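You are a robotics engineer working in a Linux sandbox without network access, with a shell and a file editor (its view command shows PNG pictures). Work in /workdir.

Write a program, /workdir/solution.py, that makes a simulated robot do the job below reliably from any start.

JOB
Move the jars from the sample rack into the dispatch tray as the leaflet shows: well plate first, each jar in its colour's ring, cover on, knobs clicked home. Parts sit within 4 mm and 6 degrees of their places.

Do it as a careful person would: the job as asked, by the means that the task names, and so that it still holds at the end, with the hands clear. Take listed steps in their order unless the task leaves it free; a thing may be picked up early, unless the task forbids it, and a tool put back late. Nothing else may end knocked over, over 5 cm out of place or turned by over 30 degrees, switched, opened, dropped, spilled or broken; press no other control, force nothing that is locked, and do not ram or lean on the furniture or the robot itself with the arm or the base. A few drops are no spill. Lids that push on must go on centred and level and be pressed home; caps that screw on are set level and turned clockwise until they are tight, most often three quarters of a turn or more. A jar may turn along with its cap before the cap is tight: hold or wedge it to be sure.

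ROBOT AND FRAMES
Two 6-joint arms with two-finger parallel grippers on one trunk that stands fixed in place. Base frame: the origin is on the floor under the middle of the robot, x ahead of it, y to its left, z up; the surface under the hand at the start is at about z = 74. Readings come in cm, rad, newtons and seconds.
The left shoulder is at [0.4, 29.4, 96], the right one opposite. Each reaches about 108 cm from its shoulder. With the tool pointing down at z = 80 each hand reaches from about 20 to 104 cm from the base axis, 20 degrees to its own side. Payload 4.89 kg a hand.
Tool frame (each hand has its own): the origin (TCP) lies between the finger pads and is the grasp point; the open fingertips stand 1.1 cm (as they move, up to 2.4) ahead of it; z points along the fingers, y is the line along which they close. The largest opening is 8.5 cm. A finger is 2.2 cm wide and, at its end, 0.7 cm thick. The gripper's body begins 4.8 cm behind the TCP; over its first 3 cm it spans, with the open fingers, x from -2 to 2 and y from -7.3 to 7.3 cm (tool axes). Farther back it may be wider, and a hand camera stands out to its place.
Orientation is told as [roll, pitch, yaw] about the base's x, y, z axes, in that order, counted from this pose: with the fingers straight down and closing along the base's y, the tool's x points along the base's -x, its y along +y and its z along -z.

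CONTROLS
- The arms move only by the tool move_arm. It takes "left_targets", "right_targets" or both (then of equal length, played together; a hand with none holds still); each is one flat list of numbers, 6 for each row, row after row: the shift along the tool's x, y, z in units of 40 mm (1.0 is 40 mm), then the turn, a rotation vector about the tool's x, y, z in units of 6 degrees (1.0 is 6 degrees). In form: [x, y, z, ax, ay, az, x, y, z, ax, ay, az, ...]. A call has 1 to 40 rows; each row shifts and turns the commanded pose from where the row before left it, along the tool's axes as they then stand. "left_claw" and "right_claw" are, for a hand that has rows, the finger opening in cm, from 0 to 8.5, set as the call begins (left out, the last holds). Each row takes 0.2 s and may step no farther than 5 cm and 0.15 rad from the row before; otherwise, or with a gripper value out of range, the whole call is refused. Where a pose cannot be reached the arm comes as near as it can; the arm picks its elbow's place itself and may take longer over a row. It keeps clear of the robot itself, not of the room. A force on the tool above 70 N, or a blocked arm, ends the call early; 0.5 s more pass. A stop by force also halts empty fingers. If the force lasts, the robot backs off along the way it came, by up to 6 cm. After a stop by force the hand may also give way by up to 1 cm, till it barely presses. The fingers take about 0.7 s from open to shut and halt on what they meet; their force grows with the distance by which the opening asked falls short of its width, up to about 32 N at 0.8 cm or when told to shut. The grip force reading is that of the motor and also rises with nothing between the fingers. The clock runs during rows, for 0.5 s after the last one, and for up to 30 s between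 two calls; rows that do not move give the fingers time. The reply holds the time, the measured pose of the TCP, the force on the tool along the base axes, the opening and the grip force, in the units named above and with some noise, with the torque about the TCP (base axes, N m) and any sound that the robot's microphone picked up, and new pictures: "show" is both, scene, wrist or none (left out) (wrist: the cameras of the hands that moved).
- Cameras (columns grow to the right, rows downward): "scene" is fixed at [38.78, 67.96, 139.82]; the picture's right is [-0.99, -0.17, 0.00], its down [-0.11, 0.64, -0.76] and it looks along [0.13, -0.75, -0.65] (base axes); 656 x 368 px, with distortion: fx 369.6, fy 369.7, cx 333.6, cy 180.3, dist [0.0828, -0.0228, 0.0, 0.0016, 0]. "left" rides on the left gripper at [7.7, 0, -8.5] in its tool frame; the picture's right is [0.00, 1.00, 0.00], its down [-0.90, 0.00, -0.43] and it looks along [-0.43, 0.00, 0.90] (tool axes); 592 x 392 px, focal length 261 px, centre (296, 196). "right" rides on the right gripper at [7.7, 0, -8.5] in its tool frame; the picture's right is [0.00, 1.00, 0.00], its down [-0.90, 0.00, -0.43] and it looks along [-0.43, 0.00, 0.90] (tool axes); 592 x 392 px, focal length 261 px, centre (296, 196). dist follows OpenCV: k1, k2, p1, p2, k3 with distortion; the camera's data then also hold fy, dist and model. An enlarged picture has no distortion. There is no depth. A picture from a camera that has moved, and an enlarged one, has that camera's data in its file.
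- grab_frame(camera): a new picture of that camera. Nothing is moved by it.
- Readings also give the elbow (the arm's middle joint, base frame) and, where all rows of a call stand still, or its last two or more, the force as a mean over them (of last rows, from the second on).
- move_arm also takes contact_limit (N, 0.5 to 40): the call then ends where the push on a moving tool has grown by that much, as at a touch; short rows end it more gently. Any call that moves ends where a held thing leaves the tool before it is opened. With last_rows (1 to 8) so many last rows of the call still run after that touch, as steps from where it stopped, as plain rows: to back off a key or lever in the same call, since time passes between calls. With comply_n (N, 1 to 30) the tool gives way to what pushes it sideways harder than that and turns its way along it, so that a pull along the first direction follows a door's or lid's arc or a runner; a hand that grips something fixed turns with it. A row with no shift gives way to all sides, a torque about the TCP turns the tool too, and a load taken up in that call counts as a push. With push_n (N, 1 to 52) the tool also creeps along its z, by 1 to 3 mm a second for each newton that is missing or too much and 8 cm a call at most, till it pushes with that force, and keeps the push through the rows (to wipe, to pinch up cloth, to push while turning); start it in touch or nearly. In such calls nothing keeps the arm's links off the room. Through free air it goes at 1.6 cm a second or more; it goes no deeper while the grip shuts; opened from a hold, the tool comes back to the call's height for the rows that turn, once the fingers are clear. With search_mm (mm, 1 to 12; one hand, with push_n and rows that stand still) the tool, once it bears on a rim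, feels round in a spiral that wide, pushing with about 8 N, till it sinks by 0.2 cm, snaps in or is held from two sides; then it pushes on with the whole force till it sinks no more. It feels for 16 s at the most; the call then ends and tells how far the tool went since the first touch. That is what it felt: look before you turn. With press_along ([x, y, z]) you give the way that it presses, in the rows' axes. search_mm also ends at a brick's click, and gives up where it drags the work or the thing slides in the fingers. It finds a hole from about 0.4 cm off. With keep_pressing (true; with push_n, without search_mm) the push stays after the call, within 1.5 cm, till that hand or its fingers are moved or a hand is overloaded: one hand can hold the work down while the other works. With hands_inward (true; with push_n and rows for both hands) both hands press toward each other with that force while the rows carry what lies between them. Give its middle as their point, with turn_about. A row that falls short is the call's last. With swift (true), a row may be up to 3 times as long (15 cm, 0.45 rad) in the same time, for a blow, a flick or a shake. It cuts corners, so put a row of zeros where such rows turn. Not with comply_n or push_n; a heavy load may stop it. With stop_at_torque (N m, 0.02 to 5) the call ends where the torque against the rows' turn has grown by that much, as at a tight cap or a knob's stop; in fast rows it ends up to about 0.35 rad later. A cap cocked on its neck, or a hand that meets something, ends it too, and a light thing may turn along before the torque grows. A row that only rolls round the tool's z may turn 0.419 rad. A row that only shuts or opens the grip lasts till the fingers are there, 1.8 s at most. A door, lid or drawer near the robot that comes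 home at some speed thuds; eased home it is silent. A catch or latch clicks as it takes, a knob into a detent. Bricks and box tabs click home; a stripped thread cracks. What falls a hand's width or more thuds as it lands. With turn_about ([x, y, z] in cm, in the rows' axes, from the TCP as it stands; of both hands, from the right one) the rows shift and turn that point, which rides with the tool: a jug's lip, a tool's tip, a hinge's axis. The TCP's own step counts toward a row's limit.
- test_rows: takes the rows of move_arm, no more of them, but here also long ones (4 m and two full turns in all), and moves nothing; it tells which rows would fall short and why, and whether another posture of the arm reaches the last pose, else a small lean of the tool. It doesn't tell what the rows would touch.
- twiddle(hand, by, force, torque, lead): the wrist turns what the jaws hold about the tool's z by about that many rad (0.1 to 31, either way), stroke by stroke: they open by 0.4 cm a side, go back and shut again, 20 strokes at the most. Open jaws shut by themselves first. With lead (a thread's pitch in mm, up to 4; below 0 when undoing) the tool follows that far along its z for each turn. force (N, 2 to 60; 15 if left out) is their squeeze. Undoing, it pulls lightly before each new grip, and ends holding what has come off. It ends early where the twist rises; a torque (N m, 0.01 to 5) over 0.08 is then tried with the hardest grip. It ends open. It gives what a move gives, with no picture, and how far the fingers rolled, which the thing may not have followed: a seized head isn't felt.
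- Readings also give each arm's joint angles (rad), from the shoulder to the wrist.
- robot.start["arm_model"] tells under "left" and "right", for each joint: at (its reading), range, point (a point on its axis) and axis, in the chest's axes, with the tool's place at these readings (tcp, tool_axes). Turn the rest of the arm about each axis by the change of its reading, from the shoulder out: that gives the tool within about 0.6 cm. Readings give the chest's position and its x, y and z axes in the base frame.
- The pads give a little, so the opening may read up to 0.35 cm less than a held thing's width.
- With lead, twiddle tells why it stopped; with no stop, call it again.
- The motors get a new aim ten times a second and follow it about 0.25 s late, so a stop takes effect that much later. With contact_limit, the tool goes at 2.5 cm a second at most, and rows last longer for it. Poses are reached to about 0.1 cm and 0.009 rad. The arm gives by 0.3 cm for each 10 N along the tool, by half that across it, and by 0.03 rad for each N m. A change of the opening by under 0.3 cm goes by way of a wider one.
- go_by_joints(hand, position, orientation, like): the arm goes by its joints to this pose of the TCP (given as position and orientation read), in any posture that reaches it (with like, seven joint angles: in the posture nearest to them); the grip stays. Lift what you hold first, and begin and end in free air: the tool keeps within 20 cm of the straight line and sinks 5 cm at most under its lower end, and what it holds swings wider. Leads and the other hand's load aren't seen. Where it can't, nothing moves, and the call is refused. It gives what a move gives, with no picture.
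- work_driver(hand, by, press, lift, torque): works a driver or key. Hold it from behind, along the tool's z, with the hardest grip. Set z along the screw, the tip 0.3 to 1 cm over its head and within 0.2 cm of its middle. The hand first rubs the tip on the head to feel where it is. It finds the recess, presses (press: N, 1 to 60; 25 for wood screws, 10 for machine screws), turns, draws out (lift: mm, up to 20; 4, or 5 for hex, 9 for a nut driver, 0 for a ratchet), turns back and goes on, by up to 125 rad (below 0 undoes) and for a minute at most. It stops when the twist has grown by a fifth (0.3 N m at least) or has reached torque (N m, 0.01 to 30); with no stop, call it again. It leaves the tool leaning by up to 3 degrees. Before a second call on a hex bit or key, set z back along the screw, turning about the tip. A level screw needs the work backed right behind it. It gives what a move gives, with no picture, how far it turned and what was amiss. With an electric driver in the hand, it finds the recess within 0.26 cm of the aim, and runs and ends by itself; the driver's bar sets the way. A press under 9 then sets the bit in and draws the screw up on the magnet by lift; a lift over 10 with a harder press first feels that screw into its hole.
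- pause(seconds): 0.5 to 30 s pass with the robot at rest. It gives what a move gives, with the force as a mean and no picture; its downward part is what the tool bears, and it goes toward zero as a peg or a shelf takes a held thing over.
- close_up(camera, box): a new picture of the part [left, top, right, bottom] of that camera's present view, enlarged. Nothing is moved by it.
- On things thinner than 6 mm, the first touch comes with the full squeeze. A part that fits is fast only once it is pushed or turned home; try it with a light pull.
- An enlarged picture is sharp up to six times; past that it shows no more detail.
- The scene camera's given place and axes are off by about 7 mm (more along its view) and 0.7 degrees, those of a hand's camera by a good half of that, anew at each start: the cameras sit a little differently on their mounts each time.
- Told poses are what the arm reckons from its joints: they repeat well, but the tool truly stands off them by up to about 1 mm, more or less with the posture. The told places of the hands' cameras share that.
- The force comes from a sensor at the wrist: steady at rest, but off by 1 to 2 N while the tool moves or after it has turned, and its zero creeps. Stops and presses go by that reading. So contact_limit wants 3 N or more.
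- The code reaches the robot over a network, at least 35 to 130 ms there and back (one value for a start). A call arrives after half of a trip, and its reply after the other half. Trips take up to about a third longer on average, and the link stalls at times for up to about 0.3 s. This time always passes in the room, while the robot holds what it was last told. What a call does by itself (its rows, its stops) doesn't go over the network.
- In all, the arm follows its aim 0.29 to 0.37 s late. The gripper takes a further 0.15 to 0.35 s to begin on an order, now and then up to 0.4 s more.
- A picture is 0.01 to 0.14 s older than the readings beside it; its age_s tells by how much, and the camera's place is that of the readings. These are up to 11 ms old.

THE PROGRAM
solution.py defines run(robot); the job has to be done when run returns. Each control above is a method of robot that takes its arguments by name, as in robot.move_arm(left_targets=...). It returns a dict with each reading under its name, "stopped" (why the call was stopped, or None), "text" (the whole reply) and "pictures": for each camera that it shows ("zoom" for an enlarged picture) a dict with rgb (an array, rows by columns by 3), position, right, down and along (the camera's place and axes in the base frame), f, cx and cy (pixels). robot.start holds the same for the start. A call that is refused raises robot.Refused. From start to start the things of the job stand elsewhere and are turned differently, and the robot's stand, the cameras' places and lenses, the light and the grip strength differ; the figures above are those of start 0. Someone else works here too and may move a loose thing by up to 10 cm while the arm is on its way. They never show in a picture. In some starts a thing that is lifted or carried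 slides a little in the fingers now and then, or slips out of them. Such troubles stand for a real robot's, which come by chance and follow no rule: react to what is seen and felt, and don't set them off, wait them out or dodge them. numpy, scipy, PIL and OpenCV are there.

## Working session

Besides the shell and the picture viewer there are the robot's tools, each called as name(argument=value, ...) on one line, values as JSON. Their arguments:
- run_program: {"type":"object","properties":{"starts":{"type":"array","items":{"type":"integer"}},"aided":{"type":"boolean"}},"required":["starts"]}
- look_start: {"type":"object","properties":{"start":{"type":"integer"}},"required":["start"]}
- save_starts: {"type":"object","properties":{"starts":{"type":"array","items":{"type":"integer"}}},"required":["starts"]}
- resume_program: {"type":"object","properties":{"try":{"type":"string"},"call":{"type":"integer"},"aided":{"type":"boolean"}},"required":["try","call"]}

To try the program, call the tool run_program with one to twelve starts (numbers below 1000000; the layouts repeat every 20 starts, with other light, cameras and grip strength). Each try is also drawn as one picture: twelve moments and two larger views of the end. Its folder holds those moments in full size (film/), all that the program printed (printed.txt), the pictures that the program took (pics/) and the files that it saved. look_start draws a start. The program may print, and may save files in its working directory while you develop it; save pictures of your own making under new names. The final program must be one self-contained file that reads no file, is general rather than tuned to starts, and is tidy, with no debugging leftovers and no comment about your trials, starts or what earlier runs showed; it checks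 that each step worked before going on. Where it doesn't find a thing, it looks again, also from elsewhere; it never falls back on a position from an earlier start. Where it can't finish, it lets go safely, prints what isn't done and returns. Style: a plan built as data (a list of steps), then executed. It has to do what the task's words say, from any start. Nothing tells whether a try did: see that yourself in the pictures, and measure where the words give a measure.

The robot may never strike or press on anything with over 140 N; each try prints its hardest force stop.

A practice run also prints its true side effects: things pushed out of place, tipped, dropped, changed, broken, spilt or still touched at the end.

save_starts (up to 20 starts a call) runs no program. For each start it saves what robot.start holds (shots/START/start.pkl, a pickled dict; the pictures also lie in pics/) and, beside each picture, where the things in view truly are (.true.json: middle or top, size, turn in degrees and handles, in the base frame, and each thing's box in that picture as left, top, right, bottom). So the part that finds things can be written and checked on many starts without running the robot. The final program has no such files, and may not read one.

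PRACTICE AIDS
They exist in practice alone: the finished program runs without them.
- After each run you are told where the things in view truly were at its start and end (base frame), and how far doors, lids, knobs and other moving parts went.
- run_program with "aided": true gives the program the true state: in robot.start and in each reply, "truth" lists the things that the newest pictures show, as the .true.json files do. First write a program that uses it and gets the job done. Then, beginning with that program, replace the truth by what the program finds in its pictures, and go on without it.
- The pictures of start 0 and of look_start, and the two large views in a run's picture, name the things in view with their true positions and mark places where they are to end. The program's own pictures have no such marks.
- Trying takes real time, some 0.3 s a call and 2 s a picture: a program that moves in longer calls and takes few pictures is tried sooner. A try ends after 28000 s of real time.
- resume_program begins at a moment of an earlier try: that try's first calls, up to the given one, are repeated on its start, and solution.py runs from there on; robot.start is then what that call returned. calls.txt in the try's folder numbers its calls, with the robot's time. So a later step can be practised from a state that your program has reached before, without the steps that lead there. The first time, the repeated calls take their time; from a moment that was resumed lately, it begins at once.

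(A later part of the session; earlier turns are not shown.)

```bash
cd /workdir && ls && wc -l src/*.py dev/*.py && cat dev/build.sh && cat src/a_head.py src/b_parts.py
```

```text
__pycache__
dev
pics
runs
shots
solution.py
src
start0
view
   119 src/a_head.py
   204 src/b_parts.py
   333 src/c_vision.py
   208 src/d_hand.py
   153 src/e_table.py
   263 src/f_job.py
   333 src/g_job.py
    41 src/h_plan.py
    44 dev/base.py
    16 dev/d1.py
    20 dev/d2.py
    18 dev/d3.py
    10 dev/d4.py
    15 dev/d5.py
    13 dev/d6.py
     9 dev/d7.py
     8 dev/ed.py
    54 dev/lib.py
     6 dev/m1.py
    32 dev/m2.py
    35 dev/m3.py
    36 dev/m4.py
    16 dev/mont.py
    29 dev/t1.py
    51 dev/t2.py
   123 dev/tail.py
    35 dev/v0.py
     4 dev/x1.py
    17 dev/x2.py
  2245 total
cd /workdir; cat src/*.py > solution.py; [ "$1" = final ] || cat dev/tail.py $1 >> solution.py; python3 -m py_compile solution.py; date
"""Pack the powder jars into the dispatch tray as its leaflet shows.

PLAN, at the end of this file, lists the steps; run() executes them. Lengths are in cm and
angles in rad. Poses are 4 x 4 matrices in the base frame, with z counted from the table top.
"""
import re
from dataclasses import dataclass
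from functools import cached_property
from itertools import product
from typing import Callable, NamedTuple

import cv2
import numpy as np
from scipy.ndimage import gaussian_filter1d
from scipy.optimize import least_squares
from scipy.spatial import Delaunay, cKDTree
from scipy.spatial.transform import Rotation


class Trouble(Exception):
    """A step did not go as it should."""


# ---------------------------------------------------------------- geometry

inverse = np.linalg.inv
UP = np.array([0.0, 0.0, 1.0])


def length(vectors):
    return np.linalg.norm(vectors, axis=-1)


def unit(vectors):
    return vectors / np.maximum(length(vectors), 1e-9)[..., None]


def wrapped(angle):
    return (angle + np.pi) % (2 * np.pi) - np.pi


def ramp(value, zero, one):
    return np.clip((value - zero) / (one - zero), 0, 1)


def frame(position=(0, 0, 0), yaw=0.0, pitch=0.0, roll=0.0):
    pose = np.eye(4)
    pose[:3, :3] = Rotation.from_euler("xyz", [roll, pitch, yaw]).as_matrix()
    pose[:3, 3] = position
    return pose


def motion(step):
    """The pose reached by a shift and a rotation vector (or by each of several)."""
    pose = np.zeros(step.shape[:-1] + (4, 4)) + np.eye(4)
    pose[..., :3, :3] = Rotation.from_rotvec(step[..., 3:6]).as_matrix()
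    pose[..., :3, 3] = step[..., :3]
    return pose


def step_between(start, end):
    """Shift and rotation vector from one pose to another, in the axes of the first."""
    change = inverse(start) @ end
    return np.r_[change[:3, 3], Rotation.from_matrix(change[:3, :3]).as_rotvec()]


def close(pose, other, distance, angle):
    step = step_between(pose, other)
    return length(step[:3]) < distance and length(step[3:]) < angle


def raised(pose, height):
    pose = pose.copy()
    pose[..., 2, 3] += height
    return pose


def placed(pose, points):
    """Points given in the frame of a pose (or of each of several), in the outer frame."""
    return np.asarray(points, float) @ np.swapaxes(pose[..., :3, :3], -1, -2) + (
        pose[..., None, :3, 3] if pose.ndim > 2 else pose[:3, 3])


def heading(pose):
    return np.arctan2(pose[1, 0], pose[0, 0])


def apart(pose, other):
    return length(pose[:2, 3] - other[:2, 3])


def level(pose, height=0.0):
    return frame((*pose[:2, 3], height), heading(pose))


def lean(pose):
    return np.arccos(np.clip(pose[2, 2], -1, 1))


def standing(pose):
    """Whether a part with this pose is upright on the table or in the rack."""
    return lean(pose) < 0.1 and pose[2, 3] < 0.6


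def circle(radius, count, centre=(0, 0)):
    angles = np.arange(count) * 2 * np.pi / count
    return np.c_[np.cos(angles), np.sin(angles)] * radius + centre


def lattice(*spans, pitch):
    """Points that fill the box with these (low, high) spans."""
    axes = [np.linspace(low, high, int(np.ceil((high - low) / pitch)) + 1) for low, high in spans]
    return np.stack(np.meshgrid(*axes), -1).reshape(-1, len(spans))


def at_height(points, height):
    return np.concatenate([points, np.full(points.shape[:-1] + (1,), float(height))], -1)


# ---------------------------------------------------------------- the parts
# Each part's frame lies in the middle of its foot, with x along its length.

WELLS = {"red": (-7.8, 2.7), "orange": (-2.6, 2.7), "yellow": (2.6, 2.7), "green": (7.8, 2.7),
         "blue": (-7.8, -2.7), "purple": (-2.6, -2.7), "pink": (2.6, -2.7), "black": (7.8, -2.7)}
INKS = {"red": (0.85, 0.25, 0.2), "orange": (1.1, 0.6, 0.15), "yellow": (1.1, 1.0, 0.2),
        "green": (0.3, 0.7, 0.3), "blue": (0.2, 0.4, 0.85), "purple": (0.6, 0.35, 0.8),
        "pink": (1.1, 0.75, 0.85), "black": (0.15, 0.15, 0.15)}
POST_X = 11.9
TRAY_FLOOR, TRAY_RIM, POST_SHOULDER, POST_TOP = 0.7, 2.2, 5.9, 7.2
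PLATE_TOP, JAR_TOP, KNOB_TOP, COVER_SHEET, COVER_TOP = 1.4, 5.2, 1.8, 0.4, 2.6
LEAFLET_SLOPE, LEAFLET_DEPTH = np.radians(62), 21.0


class Patch(NamedTuple):
    """Points at one height of a part that show a certain colour ('not ...': any other)."""
    colour: str
    height: float
    points: np.ndarray


class Outline(NamedTuple):
    """A part's visible edges, as balls (x, y, z, radius) that fill their rounding."""
    top: np.ndarray
    foot: np.ndarray      # of a wall of the same colour under the edge
    outward: np.ndarray
    contrast: np.ndarray  # colour inside the edge less colour outside it


class Skin(NamedTuple):
    """Points all over a surface of one colour, with normals as long as their share of its area."""
    colour: str
    points: np.ndarray
    normals: np.ndarray


class Solid(NamedTuple):
    """A box, or with a radius an upright cylinder, about the origin of its pose."""
    pose: np.ndarray
    half: tuple
    radius: float = 0.0

    def distance(self, points):
        over = np.abs((points - self.pose[:3, 3]) @ self.pose[:3, :3]) - self.half
        side = length(np.maximum(over[..., :2], 0)) + np.minimum(over[..., :2].max(-1), 0)
        over = np.stack([side - self.radius, over[..., 2]], -1)
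        return length(np.maximum(over, 0)) + np.minimum(over.max(-1), 0)

    def points(self):
        core = lattice(*[(-half, half) for half in self.half], pitch=1.3)
        if self.radius:
            core = (core[:, None] + at_height(circle(self.radius, 10), 0)).reshape(-1, 3)
        return placed(self.pose, core)


def block(size_x, size_y, top):
    return Solid(frame((0, 0, top / 2)), (size_x / 2, size_y / 2, top / 2))


def column(radius, top, x=0.0):
    return Solid(frame((x, 0, top / 2)), (0, 0, top / 2), radius)


def edge(points, outward, height, contrast, rounding=0.0, wall=None):
    """An outline; wall gives the height, the inset and the rounding of the foot of its wall."""
    top = foot = at_height(at_height(points - rounding * outward, height - rounding), rounding)
    if wall:
        base, inset, radius = wall
        foot = at_height(at_height(points - (inset + radius) * outward, base + radius), radius)
    return Outline(top, foot, at_height(outward, 0), np.tile(contrast, (len(points), 1)))


def round_edge(radius, height, contrast, centre=(0, 0), **form):
    return edge(circle(radius, 48, centre), circle(1, 48), height, contrast, **form)


def rectangle(size_x, size_y, corner, pitch):
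    """Points along a rectangle's sides, short of its corners, and their outward normals."""
    points, outward = [], []
    for sign in (-1, 1):
        x, y = sign * size_x / 2, sign * size_y / 2
        for side, normal in (
                (lattice((corner - abs(x), abs(x) - corner), (y, y), pitch=pitch), (0, sign)),
                (lattice((x, x), (corner - abs(y), abs(y) - corner), pitch=pitch), (sign, 0))):
            points.append(side)
            outward.append(np.tile(normal, (len(side), 1)))
    return np.concatenate(points), np.concatenate(outward).astype(float)


def border(size_x, size_y):
    return rectangle(size_x, size_y, 0.2, 0.5)[0]


def joined(*outlines):
    return Outline(*map(np.concatenate, zip(*outlines)))


def revolved(colour, pitch, *profile):
    """The skin of a round body with this profile of (radius, height), from the foot upward."""
    points, normals = [], []
    for start, run in zip(profile, np.diff(profile, axis=0)):
        count = int(length(run) / pitch) + 1
        for radius, height in start + np.outer(np.arange(0.5, count) / count, run):
            around = circle(1, int(2 * np.pi * radius / pitch) + 3)
            points.append(at_height(radius * around, height))
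            normals.append(at_height(run[1] * around, -run[0]) * 2 * np.pi * radius / count / len(around))
    return Skin(colour, np.concatenate(points), np.concatenate(normals))


def printed(colour, left, right, up):
    """A line of the leaflet's print, so far up its sloping board."""
    back = up * np.cos(LEAFLET_SLOPE)
    return Patch(colour, up * np.sin(LEAFLET_SLOPE), lattice((left, right), (back, back), pitch=0.5))


class Grip(NamedTuple):
    width: float
    opening: float  # of the fingers on their way to and from the part
    height: float   # of the point on the part's axis that lies between the pads
    depth: float    # to which the fingertips reach past that point
    yaws: tuple = tuple(np.radians(range(0, 360, 5)))
    tilts: tuple = tuple(np.radians([0, -10, 10, -20, 20, -30, 30, -38, 38]))


class Shape(NamedTuple):
    patches: list
    solids: list
    outline: Outline = None
    grip: Grip = None
    period: float = 0.0  # the turn after which it looks the same again; 0 if it is round
    certainty: float = 0.72  # that a picture must give for it to count as seen
    shaded: bool = False  # its edges may lie in shade: go by the ratio of colours across them
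    skins: tuple = ()  # by which it is known from any side, the most striking one first


TRAY = Shape(
    [Patch("tray", TRAY_RIM, border(26.3, 12.5)),
     Patch("not tray", TRAY_RIM, border(29.0, 15.2)),
     Patch("key", TRAY_RIM, circle(0.25, 4, (-12.5, -5.6)))],
    [block(26.8, 13.0, TRAY_RIM), column(0.5, POST_TOP, -POST_X), column(0.5, POST_TOP, POST_X)],
    edge(*rectangle(26.8, 13.0, 0.7, 0.35), TRAY_RIM, (-0.6, 0.15, 0.0),
         rounding=0.15, wall=(0, 0, 0.15)),
    period=2 * np.pi)

# The plate is wider than the hand: it is held by the web between two diagonal wells.
PLATE = Shape(
    [Patch(colour, PLATE_TOP, circle(2.15, 20, well)) for colour, well in WELLS.items()],
    [block(25.8, 12.0, PLATE_TOP)],
    joined(*[round_edge(2.4, PLATE_TOP, np.subtract(INKS[colour], 1), well)
             for colour, well in WELLS.items()]),
    Grip(4.7, 6.5, PLATE_TOP, 1.15, np.radians([43.9, 136.1, 223.9, 316.1]), (0,)),
    period=2 * np.pi, certainty=0.35)

COVER = Shape(
    [Patch("handle", COVER_TOP, border(6.2, 0.6)),
     Patch("smoke", COVER_SHEET, border(24.4, 8.2)),
     Patch("not smoke", COVER_SHEET, border(27.2, 11.0))],
    [block(25.8, 9.6, COVER_SHEET), block(7.0, 1.4, COVER_TOP)],
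    joined(edge(*rectangle(25.8, 9.6, 1.0, 0.4), COVER_SHEET, (-0.3, -0.25, -0.25),
                rounding=0.15, wall=(0, 0, 0.15)),
           edge(*rectangle(7.0, 1.4, 0.4, 0.15), COVER_TOP, (-0.35, -0.4, -0.4),
                rounding=0.3, wall=(COVER_SHEET, 0, 0.3))),
    Grip(7.0, 8.5, COVER_TOP, 1.9, np.radians([90, 270]), (0,)),
    period=np.pi)

KNOB = Shape(
    [Patch("knob", KNOB_TOP, circle(0.8, 16)),
     Patch("knob", KNOB_TOP, circle(0.3, 8)),
     Patch("not knob", 1.2, circle(1.7, 24))],
    [column(1.1, KNOB_TOP)],
    round_edge(1.1, KNOB_TOP, (0.25, -0.45, -0.2), rounding=0.27, wall=(0, 0.15, 0)),
    Grip(2.2, 3.6, 1.3, 1.0),
    skins=(revolved("red shade", 0.22, (0, 0), (0.95, 0), (1.1, 1.2), (1.1, 1.6), (0.92, KNOB_TOP),
                    (0, KNOB_TOP)),))

RACK = Shape(
    [Patch("rack", 1.5, border(21.3, 10.3)),
     Patch("rack", 1.5, lattice((-10, 10), (0, 0), pitch=1)),
     Patch("not rack", 1.5, border(24.3, 13.3))],
    [block(22.5, 11.5, 1.6)], period=np.pi)

LEAFLET = Shape(
    [printed("ink", 11.3, 19.7, 4.8), printed("ink", 11.3, 19.7, 8.5),
     printed("ink", 1.3, 9.2, 6.8), printed("icon", -2.0, -1.0, 12.8),
     printed("table", -19, 0, 2.0), printed("table", 1, 19, 2.5), printed("table", 1, 19, 10.8),
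     printed("table", 0.6, 9, 12.8), printed("table", -8.5, -4.5, 12.8),
     printed("table", -9, 9, 15.4)],
    [Solid(frame(roll=LEAFLET_SLOPE) @ frame((0, 14.9, -8)), (21.1, 15.1, 8))], period=2 * np.pi)


def jar_shape(colour):
    lid = np.mean(INKS[colour]) if colour == "pink" else 1.1  # pink stands out by its hue alone
    return Shape(
        [Patch(colour, JAR_TOP, circle(1.1, 24)),
         Patch("not " + colour, JAR_TOP, circle(1.62, 24)),
         Patch("white", JAR_TOP, circle(1.6, 24))],
        [column(1.8, JAR_TOP)],
        round_edge(1.35, JAR_TOP, np.subtract(INKS[colour], lid)),
        Grip(3.6, 5.0, 4.6, 1.8), shaded=True,
        skins=(revolved(colour + " powder", 0.45, (0, 0.2), (1.5, 0.2), (1.5, 2.6), (0, 2.6)),
               revolved("white", 0.45, (1.8, 4.3), (1.8, JAR_TOP), (1.35, JAR_TOP)),
               revolved(colour, 0.3, (1.35, JAR_TOP), (0, JAR_TOP))))
```

```bash
cd /workdir && cat src/c_vision.py
```

```text
# ---------------------------------------------------------------- seeing

# Lowest and highest hue in degrees, and the saturation and brightness that count in full.
HUES = {"red": (-12, 13, 0.45, 0.4), "orange": (15, 40, 0.5, 0.5), "yellow": (42, 75, 0.4, 0.5),
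        "green": (90, 140, 0.35, 0.35), "blue": (208, 243, 0.4, 0.35),
        "purple": (247, 293, 0.3, 0.35), "pink": (297, 354, 0.16, 0.6),
        "knob": (-12, 14, 0.5, 0.55), "key": (28, 75, 0.45, 0.4), "rack": (26, 42, 0.55, 0.2),
        "icon": (-12, 11, 0.45, 0.3), "tray": (138, 176, 0.25, 0.15), "cloth": (178, 206, 0.28, 0.08),
        "red shade": (-12, 14, 0.5, 0.15), "red powder": (-12, 13, 0.3, 0.25),
        "orange powder": (13, 24, 0.4, 0.35), "yellow powder": (41, 75, 0.35, 0.35),
        "green powder": (90, 138, 0.2, 0.25), "blue powder": (208, 243, 0.25, 0.2),
        "purple powder": (247, 293, 0.2, 0.25), "pink powder": (297, 354, 0.16, 0.4)}
GAMMA = 2.2


def white_of(rgb):
    """The colour in which a picture shows the table."""
    pixels = rgb[::3, ::3].reshape(-1, 3)
    pixels = pixels[np.ptp(pixels, axis=1) <= 0.3 * pixels.max(1)]
    pixels = pixels[np.argsort(pixels.sum(1))]
    level = pixels[int(0.78 * len(pixels))].mean()
    unclipped = pixels[pixels.max(1) < 252]
    tint = np.median(unclipped[int(0.7 * len(unclipped)):], axis=0)
    return tint * level / tint.mean()


def camera_pose(picture):
    pose = np.eye(4)
    axes = np.column_stack([picture["right"], picture["down"], picture["along"]])
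    pose[:3, :3] = Rotation.from_matrix(axes).as_matrix()
    pose[:3, 3] = picture["position"]
    return pose


class Lens(NamedTuple):
    focal: float
    centre: np.ndarray
    size: np.ndarray

    @classmethod
    def of(cls, picture):
        return cls(picture["f"], np.array([picture["cx"], picture["cy"]]) - 0.5,
                   np.array(picture["rgb"].shape[1::-1]))

    def rays(self, pixels):
        return unit(at_height((pixels - self.centre) / self.focal, 1))


class Sight:
    """What a hand's camera can see from one pose."""

    def __init__(self, lens, camera, tool, fingers):
        self.lens, self.camera, self.tool, self.fingers = lens, camera, tool, fingers
        self.eye = camera[:3, 3]

    def pixels(self, points):
        local = (points - self.eye) @ self.camera[:3, :3]
        return self.lens.centre + self.lens.focal * local[..., :2] / np.maximum(local[..., 2:], 1e-3)

    def pixel_size(self, points):
        return np.median(length(points - self.eye)) / self.lens.focal

    def shows(self, points, solids=()):
        """Which points are in the picture and hidden neither by a finger nor by a solid."""
        where = self.pixels(points)
        shown = ((where > 3) & (where < self.lens.size - 4)).all(1)
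        away, rays = length(self.eye - points), unit(self.eye - points)
        balls = placed(self.tool, self.fingers[:, :3]) - points[:, None]
        along = np.clip(np.einsum("pbk,pk->pb", balls, rays), 0, away[:, None])
        shown &= (length(balls - along[..., None] * rays[:, None]) > self.fingers[:, 3] + 0.1).all(1)
        travelled = np.full(len(points), 0.3)
        for _ in range(20 if solids else 0):
            reached = points + rays * np.minimum(travelled, away)[:, None]
            room = np.min([solid.distance(reached) for solid in solids], axis=0)
            shown &= room > 0.1
            travelled += np.maximum(room, 0.6)
        return shown


class View(Sight):
    """A picture, white balanced, together with where it was taken from."""

    def __init__(self, picture, camera, tool, fingers, white=None):
        super().__init__(Lens.of(picture), camera, tool, fingers)
        rgb = picture["rgb"].astype(np.float32)
        self.picture = picture
        self.white = white_of(rgb) if white is None else white
        self.rgb = rgb / self.white.astype(np.float32)
        self._likeness = {}

    def sample(self, image, points):
        """The image's values where the points (in rows and columns) appear; 0 outside it."""
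        where = np.clip(self.pixels(points), -9, 9999).astype(np.float32)
        return cv2.remap(image, where[..., 0], where[..., 1], cv2.INTER_LINEAR)

    @cached_property
    def unobstructed(self):
        """An image that is 0 where the fingers are and 1 elsewhere."""
        ticks = [np.arange(1.5, size, 4) for size in self.lens.size]
        rays = self.lens.rays(np.dstack(np.meshgrid(*ticks)))
        balls = placed(inverse(self.camera) @ self.tool, self.fingers[:, :3])
        grazing = np.sqrt(np.maximum(length(balls) ** 2 - self.fingers[:, 3] ** 2, 0))
        free = (rays @ balls.T < grazing).all(-1).astype(np.float32)
        return cv2.resize(free, tuple(self.lens.size), interpolation=cv2.INTER_LINEAR)

    @cached_property
    def _hsv(self):
        return cv2.split(cv2.cvtColor(cv2.GaussianBlur(self.rgb, (0, 0), 0.5), cv2.COLOR_RGB2HSV))

    def likeness(self, colour):
        """An image of how well each pixel has the named colour, from 0 to 1."""
        if colour not in self._likeness:
            self._likeness[colour] = self._rate(colour).astype(np.float32)
        return self._likeness[colour]

    def _rate(self, colour):
        hue, saturation, value = self._hsv
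        if colour.startswith("not "):
            return 1 - self.likeness(colour[4:])
        if colour in HUES:
            low, high, rich, bright = HUES[colour]
            off = np.abs((hue - (low + high) / 2 + 180) % 360 - 180) - (high - low) / 2
            return (ramp(off, 2, -2) * ramp(saturation, rich / 2, rich)
                    * ramp(value, 0.6 * bright, bright))
        if colour == "smoke":
            red, green, blue = cv2.split(cv2.GaussianBlur(self.rgb, (0, 0), 1.2))
            coolness = 1 - 2 * red / np.maximum(green + blue, 0.1)
            return ramp(coolness, 0.025, 0.06) * ramp(saturation, 0.3, 0.2) * ramp(value, 0.3, 0.4)
        return {"white": ramp(saturation, 0.4, 0.2) * ramp(value, 0.55, 0.8),
                "table": ramp(saturation, 0.14, 0.08) * ramp(value, 0.55, 0.7),
                "black": ramp(value, 0.55, 0.35) * ramp(saturation * value, 0.13, 0.08),
                "black powder": ramp(value, 0.55, 0.4) * ramp(saturation, 0.3, 0.15),
                "handle": ramp(value, 0.55, 0.42) * ramp(saturation * value, 0.1, 0.06),
                "ink": ramp(value * (1 - saturation), 0.8, 0.55)}[colour]


def colour_match(view, shape, pose, solids=()):
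    """How well the part's colours show where this pose puts them, from 0 to 1."""
    shares = []
    for patch in shape.patches:
        points = placed(pose, at_height(patch.points, patch.height))
        shown = view.shows(points, solids)
        if shown.mean() > 0.25:
            shares.append(view.sample(view.likeness(patch.colour), points[None, shown]).mean())
    return np.exp(np.log(np.maximum(shares, 0.02)).mean()) if shares else 0.0


def scan(view, shape, centre, span, pitch, yaws, base):
    """Rate the part's colours on a grid of places; gives the grid, best ratings and their yaws."""
    margin = int(max(length(patch.points).max() for patch in shape.patches) / pitch) + 2
    ticks = np.arange(-int(span / pitch) - margin, int(span / pitch) + margin + 1) * pitch
    grid = np.dstack(np.meshgrid(centre[0] + ticks, centre[1] + ticks))
    layers = {}
    for colour, height in {patch[:2] for patch in shape.patches}:
        evidence = (view.likeness(colour) - 0.4) * view.unobstructed
        layer = view.sample(evidence, at_height(grid, base + height)) + 0.4
        layers[colour, height] = cv2.dilate(layer, np.ones((3, 3))) if pitch > 0.3 else layer
    inner = len(ticks) - 2 * margin
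    ratings = np.zeros((len(yaws), inner, inner), np.float32)
    for rating, yaw in zip(ratings, yaws):
        turn = frame(yaw=yaw)[:2, :2]
        for colour, height, points in shape.patches:
            cells = np.rint(points @ turn.T / pitch).astype(int) + margin
            total = sum(layers[colour, height][y:y + inner, x:x + inner] for x, y in cells)
            rating += np.log(np.maximum(total / len(cells), 0.02)) / len(shape.patches)
        rating[:] = cv2.GaussianBlur(np.exp(rating), (3, 3), 0.6)
    return grid[margin:-margin, margin:-margin], ratings.max(0), np.asarray(yaws)[ratings.argmax(0)]


def search(view, shape, count=1, base=0.0):
    """The most likely poses of the part in a picture, going by its colours."""
    span = min(1.1 * view.eye[2], 45)
    centre = view.eye[:2] + 0.8 * span * view.camera[:2, 2]
    small = max(length(patch.points).max() for patch in shape.patches) < 5
    turn = 0.26 if small else 0.087
    yaws = np.arange(0, shape.period or turn, turn)
    grid, ratings, turns = scan(view, shape, centre, span, 0.2 if small else 0.5, yaws, base)
    poses = []
    for _ in range(count):
        best = np.unravel_index(ratings.argmax(), ratings.shape)
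        if ratings[best] < 0.45:
            break
        near = turns[best] + (np.linspace(-turn, turn, 13) if shape.period else np.zeros(1))
        places, finer, angles = scan(view, shape, grid[best], 0.4 if small else 1.5, 0.1, near, base)
        top = finer > finer.max() - 0.01
        poses.append(frame((*places[top].mean(0), base), angles[top].mean()))
        ratings[length(grid - grid[best]) < 2.5] = 0
    return poses


class Fit(NamedTuple):
    pose: np.ndarray
    support: float  # share of the edge points in view at which an edge was found
    shown: float    # share of the edge points that are in view
    spread: np.ndarray  # covariance of the pose's shift and turn

    def doubt(self, point):
        """Standard deviation of where a point of the part lies, seen from above."""
        lever = np.c_[np.eye(3), np.cross(np.eye(3), point).T][:2]
        return np.sqrt(np.trace(lever @ self.spread @ lever.T))


def silhouette(view, outline, pose):
    """The outline's points as the camera sees them, and the way across each edge."""
    def grazed(balls):
        centres = placed(pose, balls[:, :3])
        across = unit(np.cross(centres - view.eye, np.cross(UP, outline.outward) @ pose[:3, :3].T))
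        return centres + across * balls[:, 3:], across

    top, foot = grazed(outline.top), grazed(outline.foot)
    return np.where(((foot[0] - top[0]) * top[1]).sum(1, keepdims=True) > 0, foot, top)


def edge_offsets(view, points, across, contrast, window, by_ratio=False):
    """How far across each point its edge lies, and how much of the expected contrast it has."""
    def slope_of(values):
        profile = np.einsum("ptk,pk->pt", values, contrast / length(contrast)[:, None] ** 2)
        return -gaussian_filter1d(profile, 2.0, axis=1, order=1, mode="nearest") * inside

    blur = max(0.9 * view.pixel_size(points), window / 6)
    ticks = np.arange(-window - 3 * blur, window + 3 * blur, blur / 2)
    lines = points[:, None] + ticks[:, None] * across[:, None]
    colours, where = view.sample(view.rgb, lines), view.pixels(lines)
    outside = ((where < 0) | (where > view.lens.size - 1)).any(-1)
    inside = gaussian_filter1d(outside.astype(float), 2.0, axis=1) < 0.001
    brightest = np.maximum(colours.max((1, 2), keepdims=True), 0.5)
    slope = slope_of(brightest * (colours / brightest) ** GAMMA)
    merit = (slope_of(np.log(colours + 0.1)) if by_ratio else slope) * (1 - 0.4 * (ticks / ticks[0]) ** 2)
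    near = np.abs(ticks - ticks[merit[:, 4:-4].argmax(1) + 4, None]) < 1.1 * blur
    peak = np.where(near, slope, -np.inf)[:, 1:-1].argmax(1) + 1
    before, top, after = (slope[np.arange(len(peak)), peak + shift] for shift in (-1, 0, 1))
    between = np.clip((after - before) / np.maximum(2 * (2 * top - before - after), 1e-6), -1, 1)
    return ticks[peak] + between * blur / 2, 5 * top


def fit(view, shape, guess, freedom, window, solids=()):
    """Move the part from a guess till its outline lies on the picture's edges.

    freedom holds how far off the guess may be in each shift and turn, in the part's axes.
    """
    outline, pose = shape.outline, guess
    prior = np.diag(np.maximum(freedom, 1e-5) ** -2.0)
    shown = view.shows(silhouette(view, outline, pose)[0], solids)
    if shown.sum() < 8:
        return Fit(guess, 0.0, shown.mean(), inverse(prior))
    for narrowing in (1, 0.7, 0.4, 0.2, 0.1):
        points, across = (part[shown] for part in silhouette(view, outline, pose))
        tolerance = max(1.2 * view.pixel_size(points), 0.05)
        reach = max(window * narrowing, 2.2 * tolerance)
        offsets, strength = edge_offsets(view, points, across, outline.contrast[shown], reach,
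                                         shape.shaded)
        axes = pose[:3, :3]
        slopes = np.c_[across @ axes, np.cross(points - pose[:3, 3], across) @ axes]
        drift, step = step_between(guess, pose), np.zeros(6)
        for cutoff in np.geomspace(2 * reach, max(reach / 3, 1.5 * tolerance), 6):
            misfit = np.minimum(np.abs(offsets - slopes @ step) / cutoff, 1)
            weights = ramp(strength, 0.05, 0.25) * (1 - misfit ** 2) ** 2 / tolerance ** 2
            normal = slopes.T @ (weights[:, None] * slopes) + prior
            step = np.linalg.solve(normal, slopes.T @ (weights * offsets) - prior @ drift)
        pose = pose @ motion(step)
    found = (np.abs(offsets - slopes @ step) < tolerance) & (strength > 0.12)
    return Fit(pose, found.mean(), shown.mean(), inverse(normal))


def best_fit(view, shape, guess, freedom, solids=()):
    """Like fit(), for a guess that may be close or some way off."""
    starts = [((0, 0), window) for window in (0.15, 0.4, 1.0)]
    starts += [(shift, 0.25) for shift in (*circle(0.35, 6), *circle(0.75, 12))]
    best = None
    for shift, window in starts:
        result = fit(view, shape, guess @ frame((*shift, 0)), freedom, window, solids)
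        if best is None or result.support > best.support + 0.04:
            best = result
        if best.support > 0.92:
            break
    return best


def leaning_fit(view, shape):
    """The best fit of a flat part that may lean or lie on other things."""
    freedom = freedom_of(shape, 2, 0.3)
    results = [fit(view, shape, pose @ frame(pitch=pitch, roll=roll), freedom, 1.0)
               for base in (0.0, 2.0, 4.0, 6.5) for pose in search(view, shape, 2, base)
               for pitch, roll in product((0, -0.2, 0.2), (0, -0.45, 0.45))]
    likely = sorted(results, key=lambda result: -result.support * result.shown)[:5]
    return max((best_fit(view, shape, result.pose, freedom) for result in likely),
               key=lambda result: result.support * result.shown, default=None)


def prominence(view, colour, points):
    """How much of a blob of this colour shows at each point, and whether the point is in view."""
    scale = view.lens.focal / view.eye[2]
    thick = cv2.morphologyEx(view.likeness(colour) * view.unobstructed, cv2.MORPH_OPEN,
                             np.ones((int(0.4 * scale) * 2 + 1,) * 2))
    blobs = cv2.GaussianBlur(thick, (0, 0), 0.5 * scale) - cv2.GaussianBlur(thick, (0, 0), 3 * scale)
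    return (view.sample(np.maximum(blobs, 0), points),
            view.sample(cv2.erode(view.unobstructed, np.ones((9, 9))), points))


def attitude(views, shape, spot):
    """The pose near a spot at which a small part's colours best fill those in the pictures.

    Also gives the share of its coloured surface at which they then show.
    """
    layers = [(view, skin, 0.9 if skin.colour == "white" else 0.45)
              for view, skin in product(views, shape.skins)]
    images = [cv2.GaussianBlur((view.likeness(skin.colour) - neutral) * view.unobstructed, (0, 0),
                               0.1 / view.pixel_size(spot)) for view, skin, neutral in layers]

    def tally(poses):
        merit, coloured, whole = 0, 0, 0
        for (view, skin, neutral), image in zip(layers, images):
            areas = np.maximum(unit(view.eye - spot) @ poses[:, :3, :3] @ skin.normals.T, 0)
            gain = (areas * view.sample(image, placed(poses, skin.points))).sum(1)
            merit = merit + gain
            if skin.colour != "white":
                coloured, whole = coloured + gain + neutral * areas.sum(1), whole + areas.sum(1)
        return merit, coloured / whole

    chance = np.random.default_rng(0)
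    middles = [skin.points.mean(0) for skin in shape.skins if skin.colour != "white"]
    poses = np.array([frame(spot, 2.4 * index, pitch) @ frame(-middle) for middle in middles
                      for index, pitch in enumerate(np.arccos(np.linspace(-1, 1, 150)))])
    poses, pivot = poses[np.argsort(-tally(poses)[0])[:120:2]], frame(middles[0])
    for size in np.geomspace(0.5, 0.02, 20):
        steps = chance.normal(size=(12, 6)) * size * [1, 1, 1, 0.6, 0.6, 0]
        trials = poses[:, None] @ pivot @ motion(np.r_[np.zeros((1, 6)), steps, -steps]) @ inverse(pivot)
        merits = tally(trials.reshape(-1, 4, 4))[0].reshape(len(poses), -1)
        kept = np.argsort(-merits.max(1))[:int(0.9 * len(poses)) + 1]
        poses = trials[kept, merits[kept].argmax(1)]
    return poses[0], tally(poses[:1])[1][0]
```

```bash
cd /workdir && cat src/d_hand.py
```

```text
# ---------------------------------------------------------------- the hands

FINGERS_DOWN = np.diag([-1.0, 1.0, -1.0, 1.0])
CAMERA_MOUNT = frame((7.7, 0, -8.5), pitch=-0.4447) @ frame(yaw=np.pi / 2)
FULL_OPENING = 8.5
TABLE_HEIGHT = 74.0


def fingertip(opening):
    """How far the fingertips stand ahead of the TCP; they swing forward as they close."""
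    return np.sqrt(5.75 ** 2 - (opening / 2 - 0.57) ** 2) - 3.3


def finger_balls(opening):
    """Balls (x, y, z, radius) that make up the fingers and their links, in the tool's frame."""
    pad, tip, spread = opening / 2, fingertip(opening), opening / FULL_OPENING
    knuckle = np.array([5.2 + spread, -6.4 - 2.3 * spread])
    joint = np.array([pad + 2.2, tip - 5.2])
    rows = [(pad + 0.38, tip - back, 0.38, (-0.76, 0, 0.76)) for back in (0.38, 1.0, 1.6)]
    rows += [(pad + 0.7, tip - back, 0.7, (-0.5, 0.5)) for back in (2.4, 3.2)]
    rows += [(pad + 1.0, tip - 4.5, 1.0, (-1, 1)), (pad / 2 + 1.0, tip / 2 - 6.1, 0.9, (-1.1, 1.1))]
    rows += [(*(joint + share * (knuckle - joint)), 1.1, (-0.7, 0.7)) for share in (0, 0.33, 0.67, 1)]
    return np.array([(x, side * y, z, radius)
                     for y, z, radius, across in rows for x in across for side in (-1, 1)])


# Palm, wrist, camera and its bracket, each with some room to spare.
BODY_BALLS = np.array([(0, 0, -10.2, 4.1), (0, 0, -13, 4.3), (0, 0, -16, 4.6), (0, 0, -20, 4.8),
                       (0, 0, -25, 5.2), (8.4, 0, -9.9, 3.8), (5.5, 0, -12.5, 3.0)])


class Posture(NamedTuple):
    bearing: np.ndarray  # of the arm from its shoulder
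    spin: np.ndarray     # of the last joint
    slack: np.ndarray    # left in the joint that is nearest its limit, roughly in cm
    balls: np.ndarray    # the wrist's and the forearm's


class Hand:
    """One arm with its gripper and camera."""

    UPPER_ARM, FOREARM, WRIST, TOOL, SIDESTEP = 42.5, 39.2, 10.0, 24.2, 13.3

    def __init__(self, robot, side):
        self.robot, self.side = robot, side
        self.sign = 1 if side == "left" else -1
        self.shoulder = np.add(robot.start["arm_model"][side]["point"][0],
                               robot.start["chest position"]) - TABLE_HEIGHT * UP
        self.rest = frame((36, 56 * self.sign, 34)) @ FINGERS_DOWN
        self.lens = Lens.of(robot.start["pictures"][side])
        self.mount_error = np.eye(4)
        self.calibrated = False
        self.white = white_of(robot.start["pictures"][side]["rgb"].astype(np.float32))
        self.held = None  # the thing in the fingers
        self.hold = None  # its pose in the tool's frame
        self.snapped = False  # it has been heard to snap in
        self.read(robot.start)
        self.aim = self.pose

    def read(self, reply):
        roll, pitch, yaw = reply[f"{self.side}_orientation"]
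        position = reply[f"{self.side}_position"] - TABLE_HEIGHT * UP
        self.pose = frame(position, yaw, pitch, roll) @ FINGERS_DOWN
        self.width = reply[f"{self.side}_gripper_width"]

    @property
    def parked(self):
        return close(self.aim, self.rest, 1, 0.1)

    def distance(self, pose):
        return length(self.shoulder[:2] - pose[:2, 3])

    def inward(self, pose):
        """The level direction from a place to the shoulder."""
        return at_height(unit(self.shoulder[:2] - pose[:2, 3]), 0)

    def posture(self, poses):
        """How the arm stands at each of these tool poses."""
        ahead = poses[:, :3, 2]
        wrist = poses[:, :3, 3] - self.TOOL * ahead - self.shoulder
        bearing = np.arctan2(wrist[:, 1], wrist[:, 0]) + self.sign * np.arcsin(
            self.SIDESTEP / np.maximum(length(wrist[:, :2]), self.SIDESTEP))
        outward = at_height(np.c_[np.cos(bearing), np.sin(bearing)], 0)
        sideways = np.cross(UP, outward)
        link = unit(np.cross(ahead, sideways))
        spin = np.arctan2(-(poses[:, :3, 1] * link).sum(1), -(poses[:, :3, 0] * link).sum(1))
        knee = wrist - self.WRIST * link
        end = knee + self.sign * self.SIDESTEP * sideways
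        span = length(end)
        bend = (self.UPPER_ARM ** 2 + span ** 2 - self.FOREARM ** 2) / (2 * self.UPPER_ARM * span)
        rise = (np.arcsin(end[:, 2] / span) + np.arccos(np.clip(bend, -1, 1)))[:, None]
        elbow = self.UPPER_ARM * (np.cos(rise) * outward + np.sin(rise) * UP)
        slack = np.min([80.3 - span, (end * outward).sum(1) - 16, 20 * (2.93 - np.abs(spin)),
                        20 * (0.85 - np.abs((ahead * sideways).sum(1)))], axis=0)
        centres = np.stack([knee, end, *(end + share * (elbow - end) for share in (0.2, 0.4))], 1)
        return Posture(bearing, spin, slack, at_height(centres + self.shoulder, 6.5))

    def balls(self, poses, opening, with_load=False):
        """Balls that make up the hand, its arm and, if asked, its load at each pose."""
        local = [finger_balls(opening), BODY_BALLS]
        if with_load and self.held:
            local += [at_height(placed(self.hold, solid.points()), 0)
                      for solid in self.held.shape.solids]
        local = np.concatenate(local)
        radii = np.broadcast_to(local[:, 3:], (len(poses), len(local), 1))
        return np.concatenate([np.concatenate([placed(poses, local[:, :3]), radii], 2),
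                               self.posture(poses).balls], 1)

    def line(self, start, end, stride, eased=False):
        """Poses on the straight way to end, turning the way round that the last joint allows."""
        ends = np.stack([start, end])
        posture = self.posture(ends)
        angles = Rotation.from_matrix((ends @ FINGERS_DOWN)[:, :3, :3]).as_euler("xyz")
        shift, turn = end[:3, 3] - start[:3, 3], angles[1] - angles[0]
        swing = np.diff(posture.bearing + posture.spin)[0]
        turn[2] = swing + wrapped(turn[2] - swing)
        count = int(max(length(shift), 33 * length(turn)) * (1.5 if eased else 1) / stride) + 1
        shares = np.arange(1, count + 1)[:, None] / count
        if eased:
            shares = shares ** 2 * (3 - 2 * shares)
        poses = np.tile(np.eye(4), (count, 1, 1))
        poses[:, :3, :3] = Rotation.from_euler("xyz", angles[0] + shares * turn).as_matrix()
        poses[:, :3, 3] = start[:3, 3] + shares * shift
        return poses @ FINGERS_DOWN

    def send(self, poses, **options):
        """One call of move_arm through these poses."""
        steps = np.array([step_between(*pair) for pair in zip([self.aim, *poses], poses)])
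        rows = np.c_[steps[:, :3] / 4, np.degrees(steps[:, 3:]) / 6]
        reply = self.robot.move_arm(**{f"{self.side}_targets": rows.ravel().tolist()}, **options)
        self.read(reply)
        self.snapped |= bool(re.search(r"heard:.*(snap|click)", reply["text"]))
        self.aim = self.pose if reply["stopped"] or "push_n" in options else poses[-1]
        return reply

    def move(self, *goals, stride=4.7):
        """Go through free air by these poses."""
        stride = min(stride, 3.6) if self.held else stride
        poses = [pose for start, end in zip([self.aim, *goals], goals)
                 for pose in self.line(start, end, stride, eased=True)] + [goals[-1]]
        for first in range(0, len(poses), 40):
            stopped = self.send(poses[first:first + 40])["stopped"]
            self.check_hold()
            if stopped:
                raise Trouble(f"the {self.side} arm was stopped: {stopped}")
        miss = step_between(self.aim, self.pose)
        self.aim = self.aim @ motion(miss * (0.2 if length(miss[:3]) < 0.2 else 1))
        if length(miss[:3]) > 1 or length(miss[3:]) > 0.06:
            raise Trouble(f"the {self.side} arm fell short of its goal")

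    def feel_to(self, goal, force=5):
        """Go slowly toward a pose and stop at a touch; gives how far short of it that was."""
        self.send([*self.line(self.aim, goal, 0.45), goal][:40], contact_limit=force)
        self.check_hold()
        return self.pose[2, 3] - goal[2, 3]

    def press(self, force, search=None):
        """Push straight down; with search, in mm, feel round for a hole while doing so."""
        options = {"search_mm": search} if search else {}
        self.send([self.aim] * 3, push_n=force, press_along=(-self.aim[2, :3]).tolist(), **options)
        self.check_hold()

    def click_home(self):
        """Press the held part down till it has been heard to snap in, or resists a light pull."""
        for force in (14, 25, 35):
            self.press(force)
            if self.snapped:
                return
        self.move(self.aim)
        if self.feel_to(raised(self.aim, 0.4), 3) > -0.25:
            raise Trouble(f"the {self.held.name} does not click home")
        self.press(14)

    def set_opening(self, opening):
        if abs(opening - self.width) > 0.15:
            self.send([self.aim] * 2, **{f"{self.side}_claw": float(opening)})

    def check_hold(self):
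        if self.held and self.width < self.held.shape.grip.width - 0.8:
            thing, self.held = self.held, None
            thing.pose, thing.lost, thing.fallen = self.pose @ self.hold, True, True
            raise Trouble(f"the {thing.name} has left the fingers")

    def sight(self, tool):
        return Sight(self.lens, tool @ CAMERA_MOUNT @ self.mount_error, tool, finger_balls(self.width))

    def develop(self, picture, fingers, white=None):
        told = raised(camera_pose(picture), -TABLE_HEIGHT)
        return View(picture, told @ self.mount_error, told @ inverse(CAMERA_MOUNT), fingers, white)

    def look(self):
        picture = self.robot.grab_frame(camera=self.side)["pictures"][self.side]
        view = self.develop(picture, finger_balls(self.width))
        self.white = view.white
        return view

    def zoom(self, points, margin):
        """An enlarged view of these points and a margin, in cm, round them."""
        sight, size = self.sight(self.pose), self.lens.size
        where = np.clip(sight.pixels(points), 0, size)
        share = ((np.ptp(where, axis=0) + 2 * margin / sight.pixel_size(points)) / size).max()
        half = np.clip(share, 1 / 5, 1) * size / 2
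        middle = np.clip((where.min(0) + where.max(0)) / 2, half, size - half)
        box = [int(round(value)) for value in (*(middle - half), *(middle + half))]
        picture = self.robot.close_up(camera=self.side, box=box)["pictures"]["zoom"]
        return self.develop(picture, sight.fingers, self.white)
```

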